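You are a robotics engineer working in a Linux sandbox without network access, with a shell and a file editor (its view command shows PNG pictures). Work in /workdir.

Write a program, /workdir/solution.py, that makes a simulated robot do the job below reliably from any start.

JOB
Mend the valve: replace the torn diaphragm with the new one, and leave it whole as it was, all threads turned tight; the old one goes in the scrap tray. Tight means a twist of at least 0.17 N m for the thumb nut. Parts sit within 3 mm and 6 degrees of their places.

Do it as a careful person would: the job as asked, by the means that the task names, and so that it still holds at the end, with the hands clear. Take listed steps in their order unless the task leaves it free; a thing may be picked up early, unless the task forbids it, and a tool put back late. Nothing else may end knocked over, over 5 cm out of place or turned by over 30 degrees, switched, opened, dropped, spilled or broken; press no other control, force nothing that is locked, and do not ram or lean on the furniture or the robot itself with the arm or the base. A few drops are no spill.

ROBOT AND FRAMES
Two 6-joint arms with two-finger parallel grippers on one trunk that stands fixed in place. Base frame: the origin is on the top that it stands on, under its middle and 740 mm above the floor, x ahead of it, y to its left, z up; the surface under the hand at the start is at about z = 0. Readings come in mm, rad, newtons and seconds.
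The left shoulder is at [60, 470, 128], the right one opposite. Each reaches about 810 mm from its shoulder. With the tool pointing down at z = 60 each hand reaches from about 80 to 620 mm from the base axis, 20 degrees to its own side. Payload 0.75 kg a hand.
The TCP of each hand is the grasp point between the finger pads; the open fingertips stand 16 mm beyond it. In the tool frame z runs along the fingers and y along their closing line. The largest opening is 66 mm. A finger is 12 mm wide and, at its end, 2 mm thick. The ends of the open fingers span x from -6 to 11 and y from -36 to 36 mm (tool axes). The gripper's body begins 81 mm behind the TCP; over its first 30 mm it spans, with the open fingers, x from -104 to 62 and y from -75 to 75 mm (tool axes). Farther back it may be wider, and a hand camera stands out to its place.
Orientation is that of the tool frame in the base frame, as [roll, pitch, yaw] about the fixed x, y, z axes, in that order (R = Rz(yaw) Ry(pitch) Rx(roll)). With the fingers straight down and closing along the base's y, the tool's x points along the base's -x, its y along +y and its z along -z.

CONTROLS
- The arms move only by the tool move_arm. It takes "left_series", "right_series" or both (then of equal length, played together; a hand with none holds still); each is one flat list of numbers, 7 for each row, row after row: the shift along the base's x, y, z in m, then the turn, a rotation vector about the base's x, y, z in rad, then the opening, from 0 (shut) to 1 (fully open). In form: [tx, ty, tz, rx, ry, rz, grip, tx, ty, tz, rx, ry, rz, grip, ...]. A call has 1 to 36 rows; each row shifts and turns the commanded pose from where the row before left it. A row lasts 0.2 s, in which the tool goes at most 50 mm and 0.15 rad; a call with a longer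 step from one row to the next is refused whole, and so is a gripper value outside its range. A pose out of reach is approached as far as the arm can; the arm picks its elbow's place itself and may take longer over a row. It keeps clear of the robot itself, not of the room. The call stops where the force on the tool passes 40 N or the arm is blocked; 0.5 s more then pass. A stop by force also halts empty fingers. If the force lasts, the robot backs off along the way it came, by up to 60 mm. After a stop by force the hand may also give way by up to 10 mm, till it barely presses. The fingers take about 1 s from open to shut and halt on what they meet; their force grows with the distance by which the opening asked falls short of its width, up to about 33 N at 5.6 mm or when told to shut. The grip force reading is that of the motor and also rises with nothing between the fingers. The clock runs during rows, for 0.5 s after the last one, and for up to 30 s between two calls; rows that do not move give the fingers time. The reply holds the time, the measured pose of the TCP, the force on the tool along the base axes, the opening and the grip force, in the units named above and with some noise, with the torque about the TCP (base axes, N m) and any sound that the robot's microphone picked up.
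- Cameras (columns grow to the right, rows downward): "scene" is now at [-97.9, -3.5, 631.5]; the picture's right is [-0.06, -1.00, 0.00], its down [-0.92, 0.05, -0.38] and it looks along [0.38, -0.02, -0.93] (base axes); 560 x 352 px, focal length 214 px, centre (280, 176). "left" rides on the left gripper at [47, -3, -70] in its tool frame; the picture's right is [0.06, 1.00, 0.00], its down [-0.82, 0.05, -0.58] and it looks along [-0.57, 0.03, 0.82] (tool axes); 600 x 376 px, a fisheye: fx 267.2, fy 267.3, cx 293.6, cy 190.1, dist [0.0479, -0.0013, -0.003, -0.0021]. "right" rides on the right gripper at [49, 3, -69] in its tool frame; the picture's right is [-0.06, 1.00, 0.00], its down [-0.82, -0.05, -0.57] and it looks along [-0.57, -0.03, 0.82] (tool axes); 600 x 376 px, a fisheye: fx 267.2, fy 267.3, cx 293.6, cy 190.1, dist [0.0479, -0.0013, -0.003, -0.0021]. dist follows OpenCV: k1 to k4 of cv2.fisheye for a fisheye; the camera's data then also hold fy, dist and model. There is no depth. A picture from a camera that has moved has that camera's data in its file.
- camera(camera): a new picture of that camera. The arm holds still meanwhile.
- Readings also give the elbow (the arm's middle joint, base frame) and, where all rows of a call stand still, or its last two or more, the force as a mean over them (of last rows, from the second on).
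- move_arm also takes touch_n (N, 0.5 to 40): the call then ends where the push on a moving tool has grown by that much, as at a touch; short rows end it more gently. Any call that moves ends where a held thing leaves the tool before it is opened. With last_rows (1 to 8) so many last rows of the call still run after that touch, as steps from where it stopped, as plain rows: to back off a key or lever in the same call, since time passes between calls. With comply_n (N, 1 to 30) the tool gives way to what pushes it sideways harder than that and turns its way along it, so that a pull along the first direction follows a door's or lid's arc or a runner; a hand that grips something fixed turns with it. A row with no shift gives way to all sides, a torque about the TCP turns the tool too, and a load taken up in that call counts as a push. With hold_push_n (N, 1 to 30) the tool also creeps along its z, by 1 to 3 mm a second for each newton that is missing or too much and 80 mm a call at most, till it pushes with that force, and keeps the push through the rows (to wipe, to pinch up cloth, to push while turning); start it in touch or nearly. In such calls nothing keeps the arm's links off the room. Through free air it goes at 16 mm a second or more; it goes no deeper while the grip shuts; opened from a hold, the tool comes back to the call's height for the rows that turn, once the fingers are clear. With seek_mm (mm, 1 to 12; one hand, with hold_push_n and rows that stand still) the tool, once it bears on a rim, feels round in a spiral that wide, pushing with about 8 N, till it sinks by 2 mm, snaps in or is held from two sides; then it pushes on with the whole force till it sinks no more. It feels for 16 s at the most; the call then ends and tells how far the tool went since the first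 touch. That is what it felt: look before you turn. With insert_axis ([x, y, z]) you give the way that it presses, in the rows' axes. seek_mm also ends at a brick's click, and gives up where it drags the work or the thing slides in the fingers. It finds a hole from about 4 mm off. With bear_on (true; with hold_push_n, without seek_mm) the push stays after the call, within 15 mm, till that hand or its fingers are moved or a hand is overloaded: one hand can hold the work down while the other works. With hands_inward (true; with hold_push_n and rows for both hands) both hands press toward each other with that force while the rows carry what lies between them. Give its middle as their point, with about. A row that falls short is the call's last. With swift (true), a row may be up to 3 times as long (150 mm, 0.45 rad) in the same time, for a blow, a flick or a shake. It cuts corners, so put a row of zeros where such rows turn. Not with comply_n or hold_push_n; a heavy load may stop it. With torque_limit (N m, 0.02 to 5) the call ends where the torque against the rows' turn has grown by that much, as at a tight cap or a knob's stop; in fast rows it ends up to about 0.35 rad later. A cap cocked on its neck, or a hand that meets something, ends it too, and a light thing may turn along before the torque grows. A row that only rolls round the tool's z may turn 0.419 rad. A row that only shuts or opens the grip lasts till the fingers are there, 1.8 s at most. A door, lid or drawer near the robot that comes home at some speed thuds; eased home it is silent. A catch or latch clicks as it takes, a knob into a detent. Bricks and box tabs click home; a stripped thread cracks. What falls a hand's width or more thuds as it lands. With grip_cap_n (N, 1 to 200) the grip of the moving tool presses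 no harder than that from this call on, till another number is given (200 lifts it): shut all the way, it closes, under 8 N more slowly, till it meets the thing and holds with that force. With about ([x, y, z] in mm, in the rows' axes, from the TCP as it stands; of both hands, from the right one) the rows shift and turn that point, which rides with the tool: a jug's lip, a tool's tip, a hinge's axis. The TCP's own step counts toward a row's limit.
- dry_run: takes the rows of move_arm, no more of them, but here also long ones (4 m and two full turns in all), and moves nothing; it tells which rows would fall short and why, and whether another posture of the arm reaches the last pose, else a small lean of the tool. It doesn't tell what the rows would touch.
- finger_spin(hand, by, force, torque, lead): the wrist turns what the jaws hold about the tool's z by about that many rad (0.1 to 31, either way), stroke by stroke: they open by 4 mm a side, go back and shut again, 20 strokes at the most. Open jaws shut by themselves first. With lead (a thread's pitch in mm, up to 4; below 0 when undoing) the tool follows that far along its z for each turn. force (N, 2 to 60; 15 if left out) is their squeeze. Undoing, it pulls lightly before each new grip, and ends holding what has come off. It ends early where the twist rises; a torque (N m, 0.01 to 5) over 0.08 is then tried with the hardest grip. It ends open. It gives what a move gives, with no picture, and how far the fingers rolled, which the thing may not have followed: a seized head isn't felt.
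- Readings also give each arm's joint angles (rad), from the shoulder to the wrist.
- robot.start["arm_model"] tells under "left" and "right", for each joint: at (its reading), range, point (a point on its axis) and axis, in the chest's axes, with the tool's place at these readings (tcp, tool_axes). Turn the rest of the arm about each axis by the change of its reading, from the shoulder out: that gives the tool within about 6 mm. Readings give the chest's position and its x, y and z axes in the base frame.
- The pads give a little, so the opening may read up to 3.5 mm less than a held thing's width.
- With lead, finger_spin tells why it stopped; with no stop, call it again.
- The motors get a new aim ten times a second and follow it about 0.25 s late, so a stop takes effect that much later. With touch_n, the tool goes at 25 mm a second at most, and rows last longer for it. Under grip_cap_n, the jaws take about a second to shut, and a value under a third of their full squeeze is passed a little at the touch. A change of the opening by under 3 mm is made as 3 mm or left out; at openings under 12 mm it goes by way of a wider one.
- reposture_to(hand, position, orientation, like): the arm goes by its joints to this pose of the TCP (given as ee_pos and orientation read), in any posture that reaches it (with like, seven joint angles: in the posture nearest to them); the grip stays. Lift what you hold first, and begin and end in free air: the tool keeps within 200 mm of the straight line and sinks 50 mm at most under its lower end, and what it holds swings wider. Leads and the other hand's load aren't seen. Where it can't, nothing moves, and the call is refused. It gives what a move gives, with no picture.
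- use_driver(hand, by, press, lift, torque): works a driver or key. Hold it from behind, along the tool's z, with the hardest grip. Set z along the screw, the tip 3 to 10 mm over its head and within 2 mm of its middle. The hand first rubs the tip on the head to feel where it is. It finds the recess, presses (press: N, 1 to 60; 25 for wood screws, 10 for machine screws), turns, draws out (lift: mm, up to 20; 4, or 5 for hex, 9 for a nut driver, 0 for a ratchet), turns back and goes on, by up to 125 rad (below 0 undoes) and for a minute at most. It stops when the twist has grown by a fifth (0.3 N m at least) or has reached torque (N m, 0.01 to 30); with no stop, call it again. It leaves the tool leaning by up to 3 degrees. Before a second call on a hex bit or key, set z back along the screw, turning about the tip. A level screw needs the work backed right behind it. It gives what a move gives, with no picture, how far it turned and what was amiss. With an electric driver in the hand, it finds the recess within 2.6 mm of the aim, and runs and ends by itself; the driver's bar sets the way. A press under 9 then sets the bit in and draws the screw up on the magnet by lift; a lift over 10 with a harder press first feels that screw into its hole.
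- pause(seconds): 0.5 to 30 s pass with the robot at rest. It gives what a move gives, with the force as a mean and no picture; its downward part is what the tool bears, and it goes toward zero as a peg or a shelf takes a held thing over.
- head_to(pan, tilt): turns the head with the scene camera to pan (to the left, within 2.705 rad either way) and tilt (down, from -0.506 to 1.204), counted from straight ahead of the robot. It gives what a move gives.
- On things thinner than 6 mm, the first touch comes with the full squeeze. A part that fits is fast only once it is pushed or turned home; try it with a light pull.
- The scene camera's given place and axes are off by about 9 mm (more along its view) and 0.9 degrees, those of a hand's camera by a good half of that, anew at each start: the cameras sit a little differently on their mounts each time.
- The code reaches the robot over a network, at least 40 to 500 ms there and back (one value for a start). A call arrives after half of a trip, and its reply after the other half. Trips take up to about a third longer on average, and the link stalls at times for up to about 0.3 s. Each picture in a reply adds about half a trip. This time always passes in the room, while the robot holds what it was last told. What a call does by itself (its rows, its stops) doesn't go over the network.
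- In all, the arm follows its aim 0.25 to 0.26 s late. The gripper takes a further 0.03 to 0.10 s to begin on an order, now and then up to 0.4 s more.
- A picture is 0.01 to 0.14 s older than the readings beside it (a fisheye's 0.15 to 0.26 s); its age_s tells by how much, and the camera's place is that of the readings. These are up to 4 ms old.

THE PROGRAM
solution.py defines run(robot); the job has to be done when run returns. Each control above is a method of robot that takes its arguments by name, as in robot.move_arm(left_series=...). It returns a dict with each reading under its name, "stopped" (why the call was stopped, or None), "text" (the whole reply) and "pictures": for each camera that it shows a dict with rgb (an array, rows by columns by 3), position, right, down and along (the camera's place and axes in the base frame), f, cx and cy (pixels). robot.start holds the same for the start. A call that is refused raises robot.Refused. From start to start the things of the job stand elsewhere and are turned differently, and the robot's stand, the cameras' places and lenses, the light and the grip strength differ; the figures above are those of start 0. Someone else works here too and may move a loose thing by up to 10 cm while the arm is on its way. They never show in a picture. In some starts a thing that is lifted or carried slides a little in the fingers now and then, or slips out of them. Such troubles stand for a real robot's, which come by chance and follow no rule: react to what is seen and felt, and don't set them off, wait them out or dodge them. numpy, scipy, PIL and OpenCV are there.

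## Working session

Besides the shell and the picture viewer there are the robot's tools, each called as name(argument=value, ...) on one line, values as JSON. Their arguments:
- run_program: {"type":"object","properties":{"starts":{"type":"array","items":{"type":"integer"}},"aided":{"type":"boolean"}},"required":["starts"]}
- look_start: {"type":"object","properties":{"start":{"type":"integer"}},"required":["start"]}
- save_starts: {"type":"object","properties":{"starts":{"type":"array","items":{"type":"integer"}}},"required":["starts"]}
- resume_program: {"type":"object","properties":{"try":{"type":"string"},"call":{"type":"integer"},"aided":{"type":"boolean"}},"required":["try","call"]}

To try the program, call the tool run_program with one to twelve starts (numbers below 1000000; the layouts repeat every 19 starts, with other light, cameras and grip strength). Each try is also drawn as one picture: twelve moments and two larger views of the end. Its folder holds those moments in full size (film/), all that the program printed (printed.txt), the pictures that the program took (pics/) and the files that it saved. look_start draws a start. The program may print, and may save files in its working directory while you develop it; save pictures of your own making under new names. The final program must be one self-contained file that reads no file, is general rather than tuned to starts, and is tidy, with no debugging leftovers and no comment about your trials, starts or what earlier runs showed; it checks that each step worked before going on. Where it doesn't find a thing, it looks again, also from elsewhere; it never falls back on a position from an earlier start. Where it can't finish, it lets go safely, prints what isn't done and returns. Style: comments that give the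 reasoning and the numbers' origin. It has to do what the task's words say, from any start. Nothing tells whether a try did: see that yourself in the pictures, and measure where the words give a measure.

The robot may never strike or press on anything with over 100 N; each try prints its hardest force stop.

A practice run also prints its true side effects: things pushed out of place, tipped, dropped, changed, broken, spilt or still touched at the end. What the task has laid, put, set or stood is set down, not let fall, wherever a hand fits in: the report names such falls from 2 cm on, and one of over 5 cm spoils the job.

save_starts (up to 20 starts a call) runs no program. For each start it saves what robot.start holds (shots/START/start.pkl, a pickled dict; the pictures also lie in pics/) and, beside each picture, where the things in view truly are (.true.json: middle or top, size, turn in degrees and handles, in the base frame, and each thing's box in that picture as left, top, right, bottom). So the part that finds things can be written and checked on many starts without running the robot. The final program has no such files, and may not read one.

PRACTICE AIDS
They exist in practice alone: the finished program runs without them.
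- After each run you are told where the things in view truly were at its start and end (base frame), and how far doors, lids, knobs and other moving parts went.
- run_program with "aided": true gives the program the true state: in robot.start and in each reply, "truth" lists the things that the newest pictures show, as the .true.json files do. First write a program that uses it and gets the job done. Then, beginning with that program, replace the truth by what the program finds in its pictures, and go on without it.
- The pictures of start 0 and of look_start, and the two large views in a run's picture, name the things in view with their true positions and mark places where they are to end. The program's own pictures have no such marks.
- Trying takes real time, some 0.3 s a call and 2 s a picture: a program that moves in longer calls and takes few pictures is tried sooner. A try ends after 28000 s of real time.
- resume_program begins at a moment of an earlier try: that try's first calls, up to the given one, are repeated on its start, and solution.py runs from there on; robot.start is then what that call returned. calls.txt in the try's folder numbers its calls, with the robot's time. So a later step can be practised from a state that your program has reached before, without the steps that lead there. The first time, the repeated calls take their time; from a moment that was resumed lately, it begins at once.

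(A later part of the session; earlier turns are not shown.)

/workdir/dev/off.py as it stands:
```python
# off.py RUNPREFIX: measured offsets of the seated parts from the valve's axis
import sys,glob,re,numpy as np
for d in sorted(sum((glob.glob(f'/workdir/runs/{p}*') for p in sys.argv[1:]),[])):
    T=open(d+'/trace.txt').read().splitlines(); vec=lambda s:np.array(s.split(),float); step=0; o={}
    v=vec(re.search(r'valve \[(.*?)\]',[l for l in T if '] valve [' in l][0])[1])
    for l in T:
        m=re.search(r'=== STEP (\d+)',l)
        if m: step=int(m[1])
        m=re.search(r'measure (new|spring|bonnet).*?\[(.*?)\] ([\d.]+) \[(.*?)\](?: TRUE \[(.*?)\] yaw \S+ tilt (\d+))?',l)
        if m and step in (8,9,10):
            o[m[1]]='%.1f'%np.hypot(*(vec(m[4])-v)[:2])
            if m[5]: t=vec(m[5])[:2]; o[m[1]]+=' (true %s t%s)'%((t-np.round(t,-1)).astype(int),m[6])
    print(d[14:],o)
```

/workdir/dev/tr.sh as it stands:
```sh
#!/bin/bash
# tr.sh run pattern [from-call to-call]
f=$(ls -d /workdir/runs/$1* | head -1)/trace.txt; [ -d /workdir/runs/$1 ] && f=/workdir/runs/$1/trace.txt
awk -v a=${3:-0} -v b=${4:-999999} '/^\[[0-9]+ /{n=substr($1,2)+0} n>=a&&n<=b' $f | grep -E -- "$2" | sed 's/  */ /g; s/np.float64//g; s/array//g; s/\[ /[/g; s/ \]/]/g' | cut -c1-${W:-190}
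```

```bash
cd /workdir/dev && cat src/60_handling.py; cat final.py build.sh ed.py
```

```text
# ---------------------------------------------------------------- handling

IN_PLACE = 3.0  # mm, as the job asks


class Handler(Bench):
    """Taking parts, putting them by, and putting them into their seats."""

    @property
    def arm(self):
        """The arm that works on the valve."""
        return self.nearest_arm(self.body.place[:3, 3])

    def carrier(self, thing, places, arms, choices):
        """The arm and the hold, from the first choice of holds that has room, for a thing at all these places."""
        plans = []
        for holds in choices:
            for arm, hold in itertools.product(arms, holds):  # 12 mm of reach to spare, as no grip is quite as planned
                costs = [self.best_tool(arm, thing, place, hold, spare=12)[1] for place in places]
                plans.append((np.mean(costs) + 300 * (arm is not self.arm), arm, hold))
            cost, arm, hold = min(plans, key=lambda plan: plan[0])
            if cost < ROOMY:
                break
        TRACE("carrier", arm.side, tilt_of(hold) / DEG, cost)
        return (arm, hold) if cost < np.inf else None

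    def reach_for(self, arm, thing, hold):
        """Bring the open fingers over a thing and look again; give the pose that grips it."""
        arm.opening = thing.opening_for(hold)
        for _ in range(3):
            expected = thing.place
            tool, _ = self.best_tool(arm, thing, expected, hold)
            if tool is None:
                break
            self.misses.append(tool)  # until it has proved good
            pinch = apply(tool, PINCH)
            self.travel(arm, backed(tool, corners_of(thing.shape, expected)[:, 2].max() + 18 - pinch[2]))
            view = self.look(arm)
            if not (thing.seated or self.measure(view, thing)):
                break
            middle = (0, 0, apply(inv(expected), pinch)[2])
            if norm(apply(thing.place - expected, middle)) < 8:
                return pose(apply(thing.place - expected, middle)) @ tool
            self.misses.pop()
        thing.lose()
        raise Trouble(f"the {thing.shape.name} is not where it was")

    def close_on(self, arm, thing, tool):
        """Go down around a thing and shut the fingers on it."""
        arm.settle(backed(tool, (arm.tool - tool)[2, 3]), 3 * FINE)
        arm.go(raised(tool, 1), 8)
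        arm.settle(tool, 1.5 * FINE)
        hold = inv(arm.tool) @ (thing.place if thing.shape.period else same_way(thing.place, arm.tool, 0))
        hold = pose((0, -apply(inv(arm.tool) @ tool, PINCH)[1], 0)) @ hold  # the fingers centre it
        width = arm.grip(0)
        TRACE("closed", thing.shape.name, arm.width, arm.read("wrist_force"), dg(between(arm.tool, tool)))
        least, most = thing.widths_in(hold)
        if not 0.65 * least < width < most + 3:  # rubber gives by a quarter
            raise Trouble(f"the fingers did not get hold of the {thing.shape.name}")
        arm.load, arm.hold, thing.landmark, self.misses = thing, hold, False, []

    def let_go(self, arm):
        """Open the fingers and rise clear of what they held."""
        top, away = arm.tool[2, 3], backed
        if arm.load:
            # A hand that still pushes would drop as the fingers open. Each mm takes off 2 to 3 N.
            arm.play([UP * np.clip(arm.read("wrist_force")[2], 0, 21) / 3])
            top, away, arm.load = corners_of(arm.load.shape, arm.load.place)[:, 2].max(), raised, None
        arm.grip(arm.opening or min(arm.width + PLAY, WIDEST))
        arm.go(arm.within_reach(away(arm.tool, top + 25 - apply(arm.tool, PINCH)[2])), 10)

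    def take(self, thing, arm, hold):
        self.close_on(arm, thing, self.reach_for(arm, thing, hold))
        arm.go((raised if thing.seated else backed)(arm.tool, 35), 5)  # a stray part may lie under something
        self.look(arm)

    def park(self, arm):
        """Set the load down on the bench, as nearly upright as the hand's lean allows."""
        thing = arm.load
        lean = np.pi - tilt_of(arm.hold)
        near = 0.5 * thing.place[:3, 3] + 0.35 * self.body.place[:3, 3] + 0.15 * self.arm.shoulder
        for spot in self.free_spots(thing, near):
            # The bonnet keeps its heading, so that the wrist can bring it back the same way round.
            turns = (0.0,) if thing.shape.period and lean < 10 * DEG else ROUND
            tool, cost = self.best_tool(arm, thing, upright(*spot, yaw_of(thing.place)), self.footing(arm), turns, 80)
            if cost < ROOMY and self.arm.reaches(pointing_down(spot + (0, 0, 100), self.arm.bearing(spot))):
                break
        else:
            raise Trouble(f"there is no room for the {thing.shape.name} on the bench")
        spot = tool @ self.footing(arm)
        self.travel(arm, raised(tool, 20))
        self.look(arm)
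        self.set_down(arm, spot)
        thing.found_at(upright(*thing.place[:2, 3], 0, yaw_of(thing.place)))
        if lean > MOST_LEAN + 20 * DEG or not self.measure(self.look(arm), thing):
            thing.lose()

    @staticmethod
    def footing(arm):
        """The level frame under the load's lowest point as it will be set down, in the tool frame."""
        lean = np.arctan2(-arm.hold[0, 2], -arm.hold[2, 2]) * (abs(arm.hold[1, 2]) < 0.5)  # no use if held askew
        tool = pointing_down((0, 0, 0), 0, np.clip(lean, -MOST_LEAN, MOST_LEAN))
        place = tool @ arm.hold
        return inv(tool) @ upright(*place[:2, 3], corners_of(arm.load.shape, place)[:, 2].min(), yaw_of(place))

    def set_down(self, arm, spot):
        arm.settle(raised(spot, 8) @ inv(self.footing(arm)), 3 * FINE)
        height = (arm.tool @ self.footing(arm) - spot)[2, 3]
        # The load may have slid up between the fingers, so go on till it bears or they would.
        arm.lower(height - 4, max(apply(arm.tool, PINCH)[2] - spot[2, 3], height + 7))
        self.let_go(arm)

    def rearrange(self, thing):
        """Move a part that lies badly, with whichever hand can. Each time rights it by twice the hand's lean."""
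        least = max(tilt_of(thing.place) - MOST_LEAN, 0)
        choices = leaning(thing, least + np.arange(0, 85, 7) * DEG)
        if thing.shape in (Nut, Spring):  # what has rolled against something leaves no room for a finger there
            choices += askew(thing, np.array([0, 20, 40, -30]) * DEG)
        plan = self.carrier(thing, [thing.place], self.arms, choices)
        if not plan:
            raise Trouble(f"neither hand can get at the {thing.shape.name}")
        self.take(thing, *plan)
        self.park(plan[0])

    def fetch(self, thing, destination=None):
        """Get a part into a hand, wherever and however it lies; give that arm.

        Given a destination, either arm may do, leaning as far as it must to reach both ends.
        """
        if self.working and self.working.load is thing:
            return self.working
        for _ in range(6):
            if thing.lost:
                self.find(thing)
            if destination is None:
                plan = self.carrier(thing, [thing.place], [self.arm], leaning(thing, [0.0]))
            else:
                choices = leaning(thing, np.arange(0, MOST_LEAN, 8 * DEG))
                plan = self.carrier(thing, [thing.place, destination], self.arms, choices)
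            if plan:
                self.take(thing, *plan)
                return plan[0]
            self.rearrange(thing)
        raise Trouble(f"the {thing.shape.name} does not come to stand upright")

    def carrying(self, arm, place, turns=ROUND):
        """The tool pose that has the load at a place."""
        tool, _ = self.best_tool(arm, arm.load, place, arm.hold, turns, 35)
        if tool is None:
            name = arm.load.shape.name
            self.park(arm)
            raise Trouble(f"the hand could not bring the {name} to its place as it held it")
        return tool

    def mate(self, arm, seat, depth, turns=ROUND, aside=(0, 0)):
        """Lower the load onto its seat, which it enters depth mm higher up and so far aside, and let go."""
        thing = arm.load
        tool = self.carrying(arm, seat, turns)
        seat = tool @ arm.hold
        mouth = pose((*aside, depth)) @ seat

        def height():
            return thing.place[2, 3] - seat[2, 3]

        def check_aim():
            if norm((thing.place - seat)[:2, 3]) > 5.5:
                raise Trouble(f"the {thing.shape.name} is beside its place")

        # From a little farther on, the camera sees the load and its seat apart.
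        self.travel(arm, arm.within_reach(raised(tool @ pose((-15, 0, 0)), depth + 20)))
        self.look(arm)
        arm.go(raised(mouth, 8) @ inv(arm.hold), 10)
        arm.settle(raised(mouth, 3) @ inv(arm.hold), tries=6)
        arm.settle(raised(mouth, 3) @ inv(arm.hold), 2.5 * FINE)
        arm.lower(height() - depth - 2, height() - depth + 4)
        TRACE("MOUTH", thing.shape.name, dg(between(seat, thing.place)), TRUE(thing))
        if height() > depth - 3:  # the fits have only about 1 mm of play, so it may bear on the rim
            arm.play([STILL] * 2, hold_push_n=5, seek_mm=4, insert_axis=[0, 0, -1])
        elif depth > 10:
            arm.go(raised(seat, 5) @ inv(arm.hold), 3)
        check_aim()
        arm.lower(height() - 2, height() + 2)
        TRACE("SEAT", dg(between(seat, thing.place)), arm.read("wrist_force"), TRUE(thing))
        if height() > 2.5:
            self.look(arm)  # it may have slid up between the fingers instead
        check_aim()
        if height() > 2.5:
            raise Trouble(f"the {thing.shape.name} did not go into its place")
        self.let_go(arm)
        thing.place = seat
        if not self.measure(self.look(arm), thing) or norm((thing.place - seat)[:2, 3]) > IN_PLACE:
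            thing.lose()
            raise Trouble(f"the {thing.shape.name} did not stay in its place")


# final.py: writes the tidy solution.py (no TRACE / KEEP lines)
import glob,re,ast
s=''.join(open(f).read() for f in sorted(glob.glob('/workdir/dev/src/*.py')))
s=''.join(l for l in s.splitlines(True) if not re.match(r'\s*(TRACE|KEEP)\(',l)).rstrip()+'\n'
assert not re.search(r'TRACE|KEEP|TRUE\(|dg\(',s); ast.parse(s)
open('/workdir/solution.py','w').write(s)
L=s.splitlines(); print(len(L),'lines; long:',[i+1 for i,l in enumerate(L) if len(l)>120])
#!/bin/bash
# build.sh extra-files... : development build of solution.py
cd /workdir/dev; cat src/*.py dbg.py "$@" > ../solution.py; python3 -m py_compile ../solution.py; rm -rf ../__pycache__
def sub(f,a,b,n=1):
    p='/workdir/dev/src/'+f if not f.startswith('/') else f
    import glob; p=glob.glob(p+'*')[0]; s=open(p).read()
    assert s.count(a)>=1,(f,a); assert n==0 or s.count(a)==n,(f,a,s.count(a)); open(p,'w').write(s.replace(a,b))
def cut(f,a,b,new):
    import glob; p=glob.glob('/workdir/dev/src/'+f+'*')[0]; s=open(p).read(); i=s.index(a); j=s.index(b,i+1) if b else len(s); open(p,'w').write(s[:i]+new+s[j:])
```

```bash
cd /workdir/dev && cat src/70_job.py; cat lib.py
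```

```text
# --------------------------------------------------------------------- job

RECESS = 6.0  # its depth, which is the diaphragm's thickness
THREAD = 6.0  # a nut rises by this much, 1 mm a turn, and then rests loose on the stud's plain end
NEARLY_OFF = NUT_SEAT + THREAD - 1.2  # pictures give a nut's height to 1 mm
STROKE = 44 * DEG  # to either side; farther round, a finger would meet the solenoid
TIGHT = 0.17  # N m, as the job asks
TWIST_MARGIN = 0.05  # a reading of the twist is good to 0.02 N m
NUDGE = 3 * DEG  # once a nut bears, each degree takes about 0.015 N m more


class Job(Handler):
    def __init__(self, robot):
        super().__init__(robot)
        self.idle_twists = []  # as read while a nut runs free: the wrist's own friction

    def survey(self):
        """Get the arms out of the picture and find the valve, the leaflet, the tray and the new diaphragm."""
        for arm in self.arms:
            arm.go(arm.within_reach(at_height(arm.tool, 340)))  # well over the leaflet, which is 265 mm high
            self.rest(arm)
        for view in self.overviews():
            place = best_of(sightings(view, Valve(), NUT_SEAT, (20, 20, 15, 0.01, 0.01, 0.1)), 0.55)
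            if place is not None:
                break
        else:
            raise Trouble("the valve is nowhere to be seen")
        self.head_error = place[2, 3]
        place = upright(*place[:2, 3], 0, yaw_of(place))
        TRACE("valve", place[:3, 3], yaw_of(place) / DEG, self.head_error)
        self.body = self.add(Body, place, True)
        self.bonnet = self.add(Bonnet, raised(place, BODY_TOP), True)
        self.nuts = [self.add(Nut, place @ upright(x, y, NUT_SEAT), True) for x, y in STUDS]
        self.spring = self.add(Spring, raised(place, BODY_TOP))
        self.torn = self.add(TornDiaphragm, raised(place, BODY_TOP - RECESS))
        self.new, self.tray = self.add(NewDiaphragm, self.torn.seat), self.add(Tray, place)
        for thing in (self.new, self.tray):
            thing.lose()
        for view in self.overviews():
            unseen = [thing for thing in (self.new, self.tray) if thing.lost and not self.spot(view, thing)]
            if self.leaflet_share > 0.75 and not unseen:
                break
        for arm in sorted(self.arms, key=lambda arm: arm is self.arm):
            self.calibrate(arm)
        self.stand.place = pose(np.mean([arm.stand_error[:3] for arm in self.arms], 0) * (1, 1, 0))

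    def calibrate(self, arm):
        """Find how the hand camera sits, from the fingers, and then the arm's errors, from the valve."""
        best = 0.0
        for yaw in np.array([-70, 70, 0]) * DEG * np.sign(arm.shoulder[1]):
            self.travel(arm, pointing_down((arm.shoulder[0] + 220, arm.shoulder[1], 200), yaw, -0.3))
            shots = [(width, arm.look()) for width in map(arm.grip, (20, 50))]
            mount, share = mount_from_fingers(shots, arm.given_mount)
            TRACE("mount", arm.side, dg(between(arm.given_mount, mount)), share)
            if share > best:
                arm.mount, best = mount, share
            if best > 0.9:
                break
        here = self.body.place
        arm.opening = WIDEST
        for view in self.views_over(arm, here[:3, 3]):
            if not arm.fixes:
                view.hiding = view.fingers
                place = best_of(sightings(view, Valve(), NUT_SEAT, (10, 10, 10, 0.06, 0.06, 0.06)), 0.55)
                if place is not None:
                    arm.learn(here @ inv(same_way(place, here, Bonnet.period)) @ arm.tool)
        TRACE("calibrated", arm.joint_error / DEG, arm.stand_error[:3], dg(arm.local_error))
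        if not arm.fixes:
            raise Trouble(f"the {arm.side} hand's camera does not show the valve")

    # Turning the nuts

    def heading(self, nut):
        """The hand's heading in mid stroke, and how far it can turn to either side of that."""
        inward = self.body.place[:3, 3] - nut.seat[:3, 3]
        middle = np.arctan2(inward[1], inward[0])
        roll = self.arm.roll_sense * wrap(self.arm.posture(pointing_down(nut.seat[:3, 3], middle))[5])
        least, most = max(-STROKE, -MOST_ROLL - roll), min(STROKE, MOST_ROLL - roll)
        return middle + (most + least) / 2, (most - least) / 2

    def on_nut(self, nut, turn=0.0):
        """The tool pose on a nut; its axis is set so that the nut is amid the pads in mid stroke."""
        middle = upright(*nut.place[:3, 3], self.heading(nut)[0]) @ inv(in_fingers(Nut.grip_height))
        return middle @ pose(turn=(0, 0, -turn))

    def straddle(self, nut):
        """Bring the open fingers down around a nut, in mid stroke, where they have the most room."""
        arm = self.arm
        arm.opening, nut.landmark = Nut.width + 16, False
        self.travel(arm, raised(self.on_nut(nut), 25))
        self.gauge(nut)
        arm.settle(raised(self.on_nut(nut), 16), 3 * FINE)
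        arm.go(raised(self.on_nut(nut), 1), 8)
        arm.opening = Nut.width + 8

    def gauge(self, nut):
        """Look where a nut on its stud is; give its height over its seat, which is good to 1 mm."""
        view = self.veil(self.look(self.arm), [nut, self.body])
        place, share = best_first(fit([view], Nut, raised(nut.place, by), (1.5, 1.5, 1.5, 0.003, 0.003, 0.003))
                                  for by in (0, -3, 3))[0]
        TRACE("gauge", (nut.place - nut.seat)[:3, 3], (place - nut.seat)[:3, 3], share, TRUE(nut))
        if share < 0.35:
            nut.lose()
            raise Trouble("a nut is not on its stud")
        nut.place = pose(place[:3, 3])
        return place[2, 3] - NUT_SEAT

    def clasp(self, nut, turn):
        """Get the open fingers to the beginning of a stroke; they shut with the next move."""
        arm, tool, tolerance = self.arm, self.on_nut(nut, turn), FINE * (1.8, 1.8, 1, 2, 2, 2)
        if (abs(between(arm.tool, tool)) > 2 * tolerance).any():
            arm.settle(tool, tolerance)
        if norm(between(arm.tool, tool)[:3]) > 4:
            raise Trouble("the fingers do not get around a nut")
        arm.opening = 0

    def twist(self, nut):
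        """The torque about the gripped nut's axis against a clockwise turn, with the wrist's friction in it."""
        arm = self.arm
        if abs(arm.width - Nut.width) > 4 or norm(between(arm.tool, self.on_nut(nut))[:3]) > 8:
            raise Trouble("the fingers came off a nut")
        return (arm.read("wrist_torque") + np.cross((arm.tool - nut.place)[:3, 3] / 1000, arm.read("wrist_force")))[2]

    def stroke(self, nut, way, step=0.41, **options):
        """Grip the nut and turn it anticlockwise (way 1) or clockwise (-1); give how far, and whether it jammed."""
        arm, reach = self.arm, way * self.heading(nut)[1]
        self.clasp(nut, -reach)
        start = yaw_of(arm.tool)
        stopped = arm.roll(2 * reach, step, **options)
        turned, twist = wrap(yaw_of(arm.tool) - start), self.twist(nut)
        TRACE(" stroke", nut.place[2, 3], turned / DEG, (inv(arm.tool) @ nut.place)[:3, 3], arm.width, arm.read("wrist_force"), twist, TRUE(nut)[:38])
        if way < 0 and not stopped:
            self.idle_twists.append(twist)
        nut.place = at_height(nut.place, np.clip(nut.place[2, 3] + turned / (2 * np.pi), NUT_SEAT, NUT_SEAT + THREAD))
        return turned if stopped or arm.fell_short else 2 * reach, stopped

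    def back_stroke(self, turned):
        self.arm.opening = Nut.width + 8
        self.arm.roll(-turned)

    def strokes(self, nut):
        """Count off the strokes for the whole thread and four turns more, with a look before every eighth."""
        for done in range(int(np.pi * (THREAD + 4) / self.heading(nut)[1])):
            if done % 8 == 0:
                self.arm.play([STILL])
                self.gauge(nut)
            yield done

    def comes_off(self, nut):
        """Pull lightly at the gripped nut, and lift it off its stud if it is free."""
        arm, rows = self.arm, 0
        hold = inv(arm.tool) @ same_way(nut.place, arm.tool, 0)
        for more in (4, 2, 2):  # a thread holds the hand back by 2 N for each mm
            arm.play([2 * UP] * more + [STILL])
            rows += more
            TRACE("  pull", arm.read("wrist_force"), (arm.tool @ hold)[2, 3])
            if arm.read("wrist_force")[2] < -12:
                arm.play([-rows * UP] * 2)
                return False
        arm.load, arm.hold = nut, pose((0, -hold[1, 3], 0)) @ hold
        arm.play([3 * UP] * 3 + [STILL])
        self.look(arm)
        return True

    def unscrew(self, nut):
        """Turn a nut off its stud. Gripped anew, a loose one jams, so each of the last strokes ends with a pull."""
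        self.straddle(nut)
        for done in self.strokes(nut):
            if done == 0 and nut.place[2, 3] > NEARLY_OFF:
                self.clasp(nut, 0)
                self.arm.grip(0)
                if self.comes_off(nut):
                    return
                self.back_stroke(0)
            turned, _ = self.stroke(nut, 1)
            if nut.place[2, 3] > NEARLY_OFF and self.comes_off(nut):
                return
            self.back_stroke(turned)
        raise Trouble("a nut does not come off")

    # The steps. Each can be begun again from wherever a mishap has left its part.

    def remove(self, thing):
        if thing.shape is Nut and thing.seated and not self.arm.load:
            self.unscrew(thing)
        self.park(self.fetch(thing))
        if thing.lost:
            self.find(thing)

    def find_tray(self, arm):
        last = self.tray.place[:3, 3]
        views = itertools.chain([self.overview()], self.views_over(arm, last, 150), self.overviews())
        if not any(self.spot(view, self.tray) for view in views):
            raise Trouble("the scrap tray is nowhere to be seen")
        return raised(self.tray.place, Tray.floor)

    def scrap(self, torn):
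        arm = self.fetch(torn, self.find_tray(self.working or self.arm))
        tool = self.carrying(arm, raised(self.tray.place, Tray.floor))
        # A leaning hand sees all four walls only from farther back.
        self.travel(arm, pose((*(-70 * tool[:2, 2]), 35)) @ tool)
        if not self.measure(self.look(arm), self.tray):
            raise Trouble("the scrap tray is not where it was")
        spot = upright(*raised(self.tray.place, Tray.floor)[:3, 3], yaw_of(tool @ self.footing(arm)))
        self.travel(arm, raised(spot, 35) @ inv(self.footing(arm)))
        self.set_down(arm, spot)
        torn.found_at(upright(*torn.place[:2, 3], Tray.floor))
        if not self.in_tray(self.look(arm), torn):
            torn.lose()
            raise Trouble("the torn diaphragm is not in the tray")

    def in_tray(self, view, torn):
        return self.measure(view, torn) and abs(inv(self.tray.place) @ torn.place)[:2, 3].max() < 28

    def check_scrap(self, torn):
        """Loose things may have been moved meanwhile, so look once more."""
        arm = self.nearest_arm(self.tray.place[:3, 3])
        views = () if self.working and self.working.load else self.views_over(arm, self.tray.place[:3, 3], 120)
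        if not any(self.spot(view, self.tray) and self.in_tray(view, torn) for view in views):
            self.scrap(torn)

    def fit_diaphragm(self, new):
        if not any(arm.load for arm in self.arms) and tilt_of(new.place) == 0:
            self.spot(self.overview(), new)
        self.mate(self.fetch(new, new.seat), new.seat, RECESS)
        new.landmark = True

    def fit_spring(self, spring):
        stem = (self.new.place - self.new.seat)[:2, 3]  # the diaphragm has 1 mm of play in its recess
        self.mate(self.fetch(spring), spring.seat, NewDiaphragm.height - RECESS, aside=stem)

    def fit_bonnet(self, bonnet):
        self.mate(self.fetch(bonnet), bonnet.seat, STUD_TOP - BODY_TOP, (0.0,))
        bonnet.landmark = True

    def fit_nut(self, nut):
        """Set a nut on its stud and run it down till it bears."""
        arm, seat, jams = self.arm, raised(nut.seat, THREAD), 0
        if arm.load or not nut.seated:
            self.fetch(nut)
            self.mate(arm, seat, STUD_TOP - seat[2, 3], [self.heading(nut)[0] - yaw_of(seat @ inv(arm.hold))])
        self.straddle(nut)
        for _ in self.strokes(nut):
            # A stop takes effect 0.25 s late, so the last turn is a slow one.
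            step, limit = (0.08, 0.12) if nut.place[2, 3] < NUT_SEAT + 1.3 else (0.41, 0.25)
            turned, jammed = self.stroke(nut, -1, step, torque_limit=limit)
            self.back_stroke(turned)
            jams += bool(jammed)
            if jammed and (self.gauge(nut) < 1.5 or jams > 3):
                break
        self.leave(nut)

    def tighten(self, nut):
        """Turn a nut on in small steps till it has twice taken the twist.

        The pads slide on the knurl at about 0.2 N m, but bite at least once in every 45 degrees.
        """
        arm, reach, twists = self.arm, self.heading(nut)[1], [0.0, 0.0]
        steps = int(2 * reach / NUDGE)
        if arm.load or not nut.seated:
            self.fit_nut(nut)
        self.straddle(nut)
        for done in range(12 * steps):
            if done % steps == 0:
                arm.grip(Nut.width + 8)
                self.gauge(nut)
                self.clasp(nut, reach)
            arm.roll(-NUDGE)
            twists = sorted(twists + [self.twist(nut) - np.median(self.idle_twists)])[-2:]
            TRACE("  nudge", self.twist(nut), (inv(arm.tool) @ nut.place)[0, 3], arm.width, arm.read("wrist_force"), TRUE(nut)[:38])
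            if twists[0] > TIGHT + TWIST_MARGIN:
                break
        TRACE("WRUNG", np.array(twists), done, np.median(self.idle_twists))
        self.leave(nut)
        if twists[0] < TIGHT:
            raise Trouble("a nut does not get tight")

    def leave(self, nut):
        """Let go of a nut and see that it is down; one that is not has to come off again and be looked at."""
        self.let_go(self.arm)
        if self.gauge(nut) > 2:
            self.remove(nut)
            nut.lose()
            raise Trouble("a nut did not run down its thread")
        nut.place, nut.landmark = nut.seat, True

    def steps(self):
        def each_nut(words, step):
            return [(f"{words} nut {number}", step, nut) for number, nut in enumerate(self.nuts, 1)]

        return [*each_nut("take off", self.remove),
                ("lift off the bonnet", self.remove, self.bonnet),
                ("take out the spring", self.remove, self.spring),
                ("put the torn diaphragm in the scrap tray", self.scrap, self.torn),
                ("put in the new diaphragm", self.fit_diaphragm, self.new),
                ("put back the spring", self.fit_spring, self.spring),
                ("put back the bonnet", self.fit_bonnet, self.bonnet),
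                *each_nut("screw on", self.fit_nut),
                *each_nut("tighten", self.tighten),
                ("see that the torn diaphragm is still in the tray", self.check_scrap, self.torn)]

    def persist(self, step, thing):
        """Do a step; after a mishap, get the hand clear and begin it again."""
        for tries_left in reversed(range(7)):
            try:
                if thing.lost:
                    self.find(thing)
                return step(thing)
            except Trouble as trouble:
                if not tries_left:
                    raise
                print(f"Trying again: {trouble}.")
                TRACE("TROUBLE", trouble)
                self.back_off()

    def back_off(self):
        arm = self.working
        with contextlib.suppress(Trouble):
            if arm and arm.load:
                arm.go(arm.within_reach(raised(arm.tool, 25)), 5)
            elif arm:
                self.let_go(arm)

    def withdraw(self):
        """Put down whatever is still held, and take the hand away."""
        arm = self.working
        if arm and arm.load:
            with contextlib.suppress(Trouble):
                self.park(arm)
        if arm:
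            with contextlib.suppress(Trouble):
                if arm.load:
                    arm.lower(0, arm.tool[2, 3])
                if arm.opening == 0:
                    self.let_go(arm)
                self.rest(arm)


def run(robot):
    job, undone = Job(robot), ["all of the job"]
    try:
        job.survey()
        undone = [words for words, _, _ in job.steps()]
        for _, step, thing in job.steps():
            job.persist(step, thing)
            undone.pop(0)
        print("The valve is mended.")
    except Trouble as trouble:
        print(f"Giving up: {trouble}. Not done: {', '.join(undone)}.")
    job.withdraw()
import glob,pickle,json,sys
for _f in sorted(glob.glob('/workdir/dev/'+__import__('os').environ.get('SRC','src')+'/*.py')): exec(compile(open(_f).read(),_f,'exec'))
np.set_printoptions(precision=2,suppress=True,linewidth=220)
def rd(r,side): return pose(r[side+'_ee_pos'],Rotation.from_euler('xyz',r[side+'_orientation']).as_rotvec())
def dg(t): return np.r_[t[:3],t[3:]/DEG]
def load(run):
    import os
    d=sorted(glob.glob(f'/workdir/runs/{run}*'))[0] if not os.path.isdir(f'/workdir/runs/{run}') else f'/workdir/runs/{run}'
    f=open(d+'/log.pkl','rb'); L=[]
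    while True:
        try: L.append(pickle.load(f))
        except Exception: return L
        if isinstance(L[-1][-1],dict):
            for p in (L[-1][-1].get('pictures') or {}).values():
                if p['rgb'].ndim<3: p['rgb']=cv2.imdecode(p['rgb'],1)[...,::-1]
def TRACE(*a): pass
def br(x,g=0.7): return (255*(x/255.)**g).astype(np.uint8)
def grid(ims,cols,out='/workdir/m.png'):
    ims=list(ims)
    while len(ims)%cols: ims.append(ims[0]*0)
    cv2.imwrite(out,np.vstack([np.hstack(ims[i:i+cols]) for i in range(0,len(ims),cols)])[...,::-1])
def dimfit(VS,make,g0,free=True,reaches=(4,3,2)):
    """make(g)->shape in world frame. linearised fit of dimensions and view poses"""
    names=list(g0); g=np.array([g0[n] for n in names],float); N=len(VS); K=len(g)
    for reach in reaches:
        sh=make(dict(zip(names,g))); alts=[make(dict(zip(names,g+1e-3*e))) for e in np.eye(K)]; Js=[];Es=[]
        for k,v in enumerate(VS):
            M=inv(v.pose); eye=v.pose[:3,3]; o=sh.outline(eye); seen=v.clear(apply(M,o[:,:3]))
            for s in sh.solids: seen&=np.isinf(s.entry(eye,o[:,:3],-.4))
            f,px,n=find_edges(v,o[seen],M,reach); idx=np.flatnonzero(seen)[f]
            r=lambda MM,oo:((v.project(apply(MM,oo[idx,:3]))-px)*n).sum(1)
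            e=r(M,o); J=np.zeros((len(e),K+6*N))
            for j,a in enumerate(alts):
                oo=a.outline(eye)
                if len(oo)==len(o): J[:,j]=(r(M,oo)-e)*1e3
            if free:
                for j in range(6): J[:,K+6*k+j]=(r(M@moved(np.eye(4),np.eye(6)[j]*1e-5),o)-e)*1e5
            Js.append(J);Es.append(e)
        J=np.vstack(Js);e=np.concatenate(Es);x=np.zeros(J.shape[1])
        for sc in (2,1,.5,.35,.35,.35):
            W=J.T/(1+((e+J@x)/sc)**2); x=-np.linalg.solve(W@J+1e-2*np.eye(len(x)),W@e)
        g+=x[:K]
        for k,v in enumerate(VS): v.pose=inv(inv(v.pose)@moved(np.eye(4),x[K+6*k:K+6*k+6]))
    print(dict(zip(names,g.round(2).tolist())),np.median(abs(e+J@x))); return dict(zip(names,g))
def draw(v,rgb,items,k=2,crop=None,rot=True):
    im=cv2.resize(br(rgb),None,fx=k,fy=k,interpolation=cv2.INTER_CUBIC)
    for shape,place in items:
        o=visible_outline(v,shape,place)
        if not len(o): continue
        M=inv(v.pose)@place; f,px,n=find_edges(v,o,M,2); p=v.project(apply(M,o[:,:3])); good=np.zeros(len(o),bool); good[f]=abs(((p[f]-px)*n).sum(1))<.9
        for a,b in zip(p,good): cv2.circle(im,tuple(int(x) for x in np.round((a+.5)*k-.5)),1,(0,255,255) if b else (255,0,255),-1)
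    if rot: im=im[::-1,::-1]
    if crop: im=im[int(crop[1]*k):int(crop[3]*k),int(crop[0]*k):int(crop[2]*k)]
    return np.ascontiguousarray(im)
def KEEP(*a): pass
def TRUE(*a): return ''
def views(run,lo=0,hi=10**9):
    """hand views with pose: list of (call, View, rgb, things, truth)"""
    L=load(run); out=[]; last=None
    for e in L:
        if e[1]=='camera' and e[2]['camera']!='scene': last=e
        if e[1]=='view' and lo<=e[0]<=hi:
            d=last[3]['pictures'][last[2]['camera']]; v=View(d); v.pose=e[2]; v.mount=e[3]; v.width=e[4]
            v.fingers=v.hiding=[(inv(e[3]),s) for s in finger_solids(round(e[4]))]
            out.append((e[0],v,d['rgb'],e[5],last[3].get('truth')))
    return out
def show(run,calls,names=None,k=2,crop=None,cols=3):
    ims=[]
    for n,v,rgb,th,tr in views(run):
        if n in calls: ims.append(draw(v,rgb,[(globals()[s],p) for s,p in th if names and s in names],k,crop))
    grid(ims,cols)
def offline(run,step):
    """a Job in the state at the beginning of a step, with no robot"""
    L=load(run); S=[e for e in L if e[1]=='state' and e[2]==step][0][3]
    class R: start=L[0][3]
    src=open('/workdir/dev/dbg.py').read(); exec(src[src.index('def thaw'):src.index('RESUME=')],globals())
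    job=Job(R); thaw(job,S); return job
def why(job,arm,tool,opening,ignored=(),under=12):
    own=[('hand%d'%i,s) for i,s in enumerate(HAND)]+[('fing%d'%i,s) for i,s in enumerate(finger_solids(round(opening)))]; out=[]
    for t in job.things+[None]:
        if t in ignored: continue
        for k,o in enumerate(t.shape.solids if t else [TOP]):
            th=t.place if t else np.eye(4)
            for n,s in own:
                g=max(o.gap(apply(inv(th)@tool,s.corners)),s.gap(apply(inv(tool)@th,o.corners)))
                if g<under: out.append((t.shape.__name__ if t else 'top',k,n,int(g)))
    return out
def at_call(run,step,call):
    job=offline(run,step); V=views(run,0,call)
    for t,(s,p) in zip(job.things,V[-1][3]): t.place=p
    return job,V
def wire(v,rgb,items,k=1):
    im=cv2.resize(br(rgb,.55),None,fx=k,fy=k,interpolation=cv2.INTER_CUBIC)
    for solids,place in items:
        for s in solids:
            P=apply(place,s.corners)
            for a in v.pixels(P): cv2.circle(im,tuple(int(x) for x in np.clip(a*k,-999,9999)),2,(0,255,255),-1)
    return np.ascontiguousarray(im[::-1,::-1] if v.dist is not None else im)
def cases():
    out=pickle.load(open('/workdir/dev/cases.pkl','rb'))
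    for c in out:
        V=[]
        for p,e in c['views']:
            p['rgb']=cv2.imdecode(p['rgb'],1)[...,::-1]; v=View(p); v.pose=e[2]; v.rgb=p['rgb']; v.fingers=v.hiding=[(inv(e[3]),s) for s in finger_solids(round(e[4]))]; V.append(v)
        yield c,V
def state_at(run,step,call):
    job,V=at_call(run,step,call); L=load(run); r=[e for e in L if e[0]<=call and e[1]=='move_arm'][-1][3]
    for a in job.arms: a.note(r); a.opening=a.width
    return job
```

```bash
cd /workdir/dev && W=200 ./tr.sh 041_start512 'TROUBLE|measure new|SEAT|MOUTH|examine' | sed -n 1,40p; python3 off.py 041 | tail -40; cat dbg.py | head -80
```

```text
[640 886s] measure new diaphragm [-1.72 -1.05 0.06 0.04 -0.05 0.] 1.0 [165.22 -51.62 0.06] 
[661 911s] MOUTH new diaphragm [-0.03 -0.99 3.28 0.82 0.81 0.18] 
[665 931s] SEAT [2.76 2.43 -0.24 2.55 1.63 -3.27] [-6.3 7.3 19.7] 
[669 935s] measure new diaphragm [7.67 -9.95 0.03 0.01 -0. -0.] 0.308 [226.12 147.69 64.03] 
[669 935s] TROUBLE the new diaphragm did not stay in its place
[686 958s] examine new diaphragm [221. 162. 70.] [(0, (1.0)), (140, (0.17))]
[709 995s] MOUTH new diaphragm [0.07 1.47 1.87 0.67 0.48 0.09] 
[712 998s] SEAT [-0.42 1.93 -0.17 1.04 0.65 0.2] [-2.2 3.3 16.3] 
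[716 1002s] measure new diaphragm [-0.46 1.56 -0.06 -0.02 0. -0.] 1.0 [217.99 159.2 63.94] 
[737 1028s] MOUTH spring [-0.69 2.29 13.06 0.94 0.58 0.07] 
[742 1034s] SEAT [-0.34 1.87 -2.5 1.26 0.55 0.11] [-1.5 1.1 1.7] 
[771 1067s] MOUTH bonnet [2.2 0.01 20.71 0.18 0.11 0.13] 
[777 1080s] SEAT [-1.86 2.45 -0.77 1.99 1.14 0.43] [-3.7 3. 13.2] 
[808 1122s] MOUTH thumb nut [-0.6 0.71 2.64 1.06 1.06 -0.66] 
[812 1126s] SEAT [-0.23 0.3 -0.1 1.71 1.34 -0.3] [-2.9 2.6 12.8] 
[935 1316s] MOUTH thumb nut [0.28 0.62 2.53 1.36 0.28 -0.03] 
[939 1319s] SEAT [-0.06 0.42 0.15 1.85 0.39 -0.04] [-0.6 3.4 9.5] 
[1041 1494s] MOUTH thumb nut [-0.15 -1.13 6.28 0.88 0.31 0.02] 
[1048 1503s] SEAT [-0.18 -0.42 0.69 1.31 0.55 0.04] [-3. 6.3 15.6] 
[1226 1760s] MOUTH thumb nut [0.85 -0.4 2.33 0.74 0.52 -0.07] 
[1229 1763s] SEAT [0.15 -0.16 -0.11 1.31 0.55 -0.15] [-2.6 6.5 13.1] 
041_start512 {'new': '1.6', 'spring': '2.3', 'bonnet': '0.6'}
041_start513 {'new': '0.9', 'spring': '1.2', 'bonnet': '0.2'}
041_start514 {'new': '1.0', 'spring': '1.0', 'bonnet': '1.5'}
041_start515 {'new': '0.3', 'spring': '0.6', 'bonnet': '1.1'}
041_start516 {'new': '0.6', 'spring': '0.6', 'bonnet': '0.7'}
041_start517 {'new': '1.3', 'spring': '2.2', 'bonnet': '0.1'}
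041_start518 {'new': '0.6', 'spring': '1.4', 'bonnet': '0.2'}
041_start519 {'new': '1.4', 'spring': '2.4', 'bonnet': '0.4'}
041_start520 {'new': '1.4', 'spring': '2.7', 'bonnet': '0.2'}
041_start521 {}
041_start522 {'new': '1.1', 'spring': '0.6', 'bonnet': '0.4'}
041_start523 {'new': '0.7', 'spring': '1.9', 'bonnet': '0.5'}

# ---- development only
import pickle, sys, time
np.set_printoptions(precision=2,suppress=True,linewidth=220)
def dg(t): return np.r_[t[:3],t[3:]/DEG]
_tf=open('trace.txt','w'); _lf=open('log.pkl','wb'); _n=[0,0.0]
def TRACE(*a):
    print(f'[{_n[0]} {_n[1]:.0f}s]',*[round(float(x),3) if isinstance(x,(float,np.floating)) else x for x in a],file=_tf,flush=True)
def _small(r):
    if not isinstance(r,dict) or 'job' in r: return r
    r={k:v for k,v in r.items() if k!='text'}
    if r.get('pictures'): r['pictures']={c:{**d,'rgb':cv2.imencode('.jpg',d['rgb'][...,::-1],[cv2.IMWRITE_JPEG_QUALITY,96,cv2.IMWRITE_JPEG_SAMPLING_FACTOR,cv2.IMWRITE_JPEG_SAMPLING_FACTOR_444])[1]} for c,d in r['pictures'].items()}
    return r
def KEEP(*a):
    if _lf.tell()<38e6: pickle.dump((_n[0],)+tuple(map(_small,a)),_lf); _lf.flush()
class Spy:
    def __init__(s,r): s._r=r; s.start=r.start; s.Refused=r.Refused; s.truth=r.start.get('truth'); KEEP('start',{},r.start)
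    def __getattr__(s,k):
        f=getattr(s._r,k)
        def g(**kw):
            if _n[0]>MOST_CALLS: raise RuntimeError('too many calls')
            r=f(**kw); _n[0]+=1; _n[1]=r.get('t',_n[1]); KEEP(k,kw,r)
            if r.get('truth'): s.truth=r['truth']
            ex={a:b for a,b in r.items() if ('reach' in a or not a.startswith(('left','right','chest','head','stops so','stopped in'))) and a not in('text','t','truth','pictures','taken') and b}
            if ex: TRACE('   reply',k,ex)
            return r
        return g
_J=[None]
def TRUE(thing):
    job=_J[0]; T=job.robot.truth or []; off=job.__dict__.get('offset',np.zeros(3)); c=apply(thing.place,(0,0,thing.shape.height/2))+off
    T=[t for t in T if thing.shape.name in t['name'] and 'centre' in t]
    if not T: return ''
    t=min(T,key=lambda t:norm(t['centre']-c)); return f"TRUE {np.array(t['centre']).astype(int)} yaw {t['yaw']} tilt {t['tilt']} mine {c.round(1)}"
def freeze(job):
    ids={id(t):('T',i) for i,t in enumerate(job.things)}; ids.update({id(a):('A',i) for i,a in enumerate(job.arms)})
    def enc(v):
        if id(v) in ids: return ('@ref',)+ids[id(v)]
        if isinstance(v,type): return ('@cls',v.__name__)
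        if isinstance(v,list): return [enc(x) for x in v]
        return v
    d=lambda o:{k:enc(v) for k,v in o.__dict__.items() if k not in('robot','reading')}
    return dict(job=d(job),arms=[d(a) for a in job.arms],things=[d(t) for t in job.things])
def thaw(job,S):
    things=[Thing(None,None) for _ in S['things']]; arms=job.arms
    def dec(v):
        if isinstance(v,tuple) and len(v) and isinstance(v[0],str) and v[0]=='@ref': return (things if v[1]=='T' else arms)[v[2]]
        if isinstance(v,tuple) and len(v) and isinstance(v[0],str) and v[0]=='@cls': return globals()[v[1]]
        if isinstance(v,list): return [dec(x) for x in v]
        return v
    for o,d in zip([job]+arms+things,[S['job']]+S['arms']+S['things']): o.__dict__.update({k:dec(v) for k,v in d.items()})
    job.stand=things[0]
RESUME=None; MOST_CALLS=2400; OpenBody=Body
def devrun(robot,steps):
    if RESUME:
        fake=dict(position=[0,0,0],right=[1,0,0],down=[0,1,0],along=[0,0,1],f=1,cx=0,cy=0,rgb=np.full((40,40,3),99,np.uint8))
        robot.start['pictures']=dict(left=fake,right=fake)
    robot=Spy(robot); job=_J[0]=Job(robot); first=0
    if RESUME:
        import base64,zlib
        first,_n[0],S=pickle.loads(zlib.decompress(base64.b64decode(RESUME))); thaw(job,S)
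    try:
        for k in range(first,99):
            KEEP('state',k,freeze(job))
            if k==0:
                job.survey()
                if robot.start.get('truth'):
                    b=[t for t in robot.start['truth'] if 'bonnet' in t['name']][0]; job.offset=(b['centre']-job.body.place[:3,3])*(1,1,0); TRACE('offset',job.offset)
                continue
            S=steps(job)
            if k>len(S): break
            TRACE('=== STEP',k,S[k-1][0],'cpu',time.process_time()); job.persist(*S[k-1][1:])
        print('ALL DONE'); TRACE('=== END')
    except Exception as e:
        import traceback; TRACE(traceback.format_exc()); print('FAILED in step',k,repr(e))
        if not isinstance(e,Trouble): return
    job.withdraw()
```

```bash
cd /workdir/dev && cat off.py; for r in 512 517 519 520 523 515; do echo == $r; W=200 ./tr.sh 041_start$r 'STEP 9 |STEP 10 ' | cut -c1-14 | tr '\n' ' '; echo; awk '/STEP 8 /,/STEP 10 /' ../runs/041_start$r/trace.txt | grep -E 'MOUTH|SEAT|measure|hold spring' | cut -c1-150 | tail -9; done
```

```text
# off.py RUNPREFIX: measured offsets of the seated parts from the valve's axis
import sys,glob,re,numpy as np
for d in sorted(sum((glob.glob(f'/workdir/runs/{p}*') for p in sys.argv[1:]),[])):
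    T=open(d+'/trace.txt').read().splitlines(); vec=lambda s:np.array(s.split(),float); step=0; o={}
    v=vec(re.search(r'valve \[(.*?)\]',[l for l in T if '] valve [' in l][0])[1])
    for l in T:
        m=re.search(r'=== STEP (\d+)',l)
        if m: step=int(m[1])
        m=re.search(r'measure (new|spring|bonnet).*?\[(.*?)\] ([\d.]+) \[(.*?)\](?: TRUE \[(.*?)\] yaw \S+ tilt (\d+))?',l)
        if m and step in (8,9,10):
            o[m[1]]='%.1f'%np.hypot(*(vec(m[4])-v)[:2])
            if m[5]: t=vec(m[5])[:2]; o[m[1]]+=' (true %s t%s)'%((t-np.round(t,-1)).astype(int),m[6])
    print(d[14:],o)
== 512
[716 1002s] == [746 1037s] == 
[709 995s] MOUTH new diaphragm [0.07 1.47 1.87 0.67 0.48 0.09] 
[712 998s] SEAT [-0.42  1.93 -0.17  1.04  0.65  0.2 ] [-2.2  3.3 16.3] 
[716 1002s] measure new diaphragm [-0.46  1.56 -0.06 -0.02  0.   -0.  ] 1.0 [217.99 159.2   63.94] 
[720 1008s] measure spring [ 1.06  0.98  0.04  1.23 -0.73 -0.1 ] 0.788 [176.97 347.21   0.1 ] 
[724 1013s] hold spring [-1.97 -0.34  2.29 -0.81 -0.03 -0.  ] 0.941 [ 1.55 -0.38 30.38] 
[727 1018s] hold spring [-0.67  0.48 -0.3  -0.42 -0.27 -0.  ] 0.862 [ 0.88  0.1  30.08] 
[737 1028s] MOUTH spring [-0.69  2.29 13.06  0.94  0.58  0.07] 
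[742 1034s] SEAT [-0.34  1.87 -2.5   1.26  0.55  0.11] [-1.5  1.1  1.7] 
[746 1037s] measure spring [ 0.25  2.3  -0.36 -0.18 -0.89  0.02] 0.868 [218.7  159.93  69.64] 
== 517
[692 1083s] == [752 1159s] == 
[701 1096s] hold spring [ 0.06  0.13 -0.56 -0.24 -1.57 -0.03] 0.8 [ 1.81  0.18 27.07] 
[707 1104s] hold spring [-0.87 -0.07  2.49 -0.63 -0.4  -0.1 ] 0.794 [ 0.94  0.1  29.56] 
[718 1117s] measure spring [-0.8   0.78 -0.04 -0.54 -0.13  0.01] 0.639 [ 61.7  311.64  -0.04] 
[721 1120s] measure spring [ 0.32 -0.65 -0.3  -0.35 -0.21  0.01] 0.827 [ 62.02 310.98  -0.33] 
[728 1129s] hold spring [-0.58  0.11  1.36  1.06 -0.93  0.02] 1.0 [ 2.41  0.07 29.66] 
[731 1134s] hold spring [-1.8  -0.3   1.91 -0.69 -0.94 -0.03] 0.929 [ 0.61 -0.22 31.57] 
[743 1149s] MOUTH spring [-1.85  1.73 12.78  1.13  0.53  0.06] 
[748 1155s] SEAT [-0.89  0.87 -3.25  1.18  0.54  0.15] [-1.2  0.9  0. ] 
[752 1159s] measure spring [-0.52  2.11 -0.37 -0.07 -1.34  0.01] 0.842 [219.05 165.96  69.63] 
== 519
[757 1192s] == [800 1250s] == 
[750 1183s] MOUTH new diaphragm [-1.48  1.03  0.94  0.87  0.66 -0.07] 
[753 1187s] SEAT [-1.83  1.1   0.09  1.32  0.95  0.09] [-2.2  2.4 13.3] 
[757 1192s] measure new diaphragm [-1.23  0.68 -0.24  0.01 -0.07  0.  ] 1.0 [316.23 159.41  63.76] 
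[761 1198s] measure spring [-0.08  0.07  0.09 -0.63 -0.09  0.01] 0.808 [218.34  80.01   0.02] 
[766 1206s] hold spring [-0.52  0.01 -0.27 -0.77 -0.   -0.  ] 0.967 [ 3.01 -0.03 26.84] 
[770 1213s] hold spring [-2.09  0.24  3.08 -0.89 -1.5  -0.01] 0.862 [ 0.92  0.21 29.91] 
[788 1236s] MOUTH spring [-0.8   0.25 11.42  1.29  1.09  0.62] 
[796 1245s] SEAT [-0.93  0.24 -2.18  0.39  0.43 -0.43] [-0.3 -0.5  1.1] 
[800 1250s] measure spring [-1.87  1.55 -0.37 -0.43  0.04 -0.03] 0.973 [315.59 160.28  69.63] 
== 520
[751 1088s] == [781 1125s] == 
[744 1081s] MOUTH new diaphragm [-0.13  1.61  0.15  1.36  0.47  0.08] 
[747 1084s] SEAT [-0.51  1.46 -0.58  1.74  0.61  0.06] [-1.2  1.1 11.5] 
[751 1088s] measure new diaphragm [ 0.11  1.38 -0.1  -0.02 -0.02  0.  ] 1.0 [168.14 116.95  63.9 ] 
[755 1094s] measure spring [-0.56 -1.46 -0.29 -0.18  1.    0.01] 0.846 [195.59 305.07  -0.21] 
[759 1100s] hold spring [ 0.21 -0.01  0.54 -0.91  0.44  0.  ] 0.935 [ 3.36 -0.05 29.69] 
[762 1104s] hold spring [-2.5   0.71  3.16  0.37 -1.28  0.01] 0.786 [ 0.87  0.65 32.85] 
[771 1114s] MOUTH spring [ 1.3   1.75 12.99  0.96  0.23 -0.27] 
[777 1121s] SEAT [ 0.85  0.83 -4.76  1.13  0.45  0.49] [0.5 0.6 0.5] 
[781 1125s] measure spring [-0.66  2.59 -0.29 -0.21 -0.35  0.04] 0.763 [167.37 118.15  69.71] 
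== 523
[717 1131s] == [746 1172s] == 
[710 1123s] MOUTH new diaphragm [1.15 0.59 0.07 1.44 0.33 0.43] 
[713 1127s] SEAT [ 0.81  0.77 -0.48  1.81  0.49  0.33] [-2.5  4.2 13. ] 
[717 1131s] measure new diaphragm [ 0.52  0.43 -0.09 -0.04  0.03  0.  ] 1.0 [212.42 148.74  63.91] 
[721 1138s] measure spring [ 0.2   0.02  0.16  1.19 -0.21 -0.04] 0.904 [253.27 344.32   0.17] 
[726 1146s] hold spring [-1.52 -0.22  0.66 -0.19  0.96  0.  ] 1.0 [ 1.75 -0.17 28.57] 
[729 1151s] hold spring [-2.21  0.6   4.15 -0.34 -1.74  0.  ] 0.655 [-0.46  0.43 32.72] 
[736 1161s] MOUTH spring [ 0.03  2.11 12.58  1.3   0.66 -0.03] 
[742 1168s] SEAT [-1.09 -0.34 -2.16  0.82  0.38 -0.07] [ 0.3 -2.1  1. ] 
[746 1172s] measure spring [-1.45  1.26 -0.31  0.11 -0.89  0.02] 0.865 [210.45 149.57  69.69] 
== 515
[784 1047s] == [821 1089s] == 
[774 1037s] MOUTH new diaphragm [-0.84 -0.77  2.68  0.97  0.66 -0.55] 
[780 1043s] SEAT [-0.53 -1.02  0.1   1.69  1.04 -0.1 ] [-4.2 10.5 25.3] 
[784 1047s] measure new diaphragm [-0.27  0.17  0.15  0.06 -0.04 -0.  ] 1.0 [208.48 156.24  64.15] 
[788 1052s] measure spring [ 0.67 -0.59 -0.14 -0.83  1.04  0.01] 0.808 [192.86 365.64  -0.12] 
[793 1059s] hold spring [-0.26  0.08  0.81 -1.13  0.43 -0.01] 0.941 [ 2.89  0.08 27.47] 
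[796 1063s] hold spring [-3.69  0.43  3.1   0.46 -0.97  0.01] 0.867 [-0.8   0.51 30.57] 
[807 1074s] MOUTH spring [ 0.77  3.88 12.04  1.86  0.59  0.24] 
[817 1085s] SEAT [ 0.19 -2.24 -2.27  0.78  0.51  0.1 ] [-1.6  1.1 19.4] 
[821 1089s] measure spring [-0.57  0.21 -0.42 -0.24 -0.23  0.02] 0.919 [208.18 156.28  69.58] 
```

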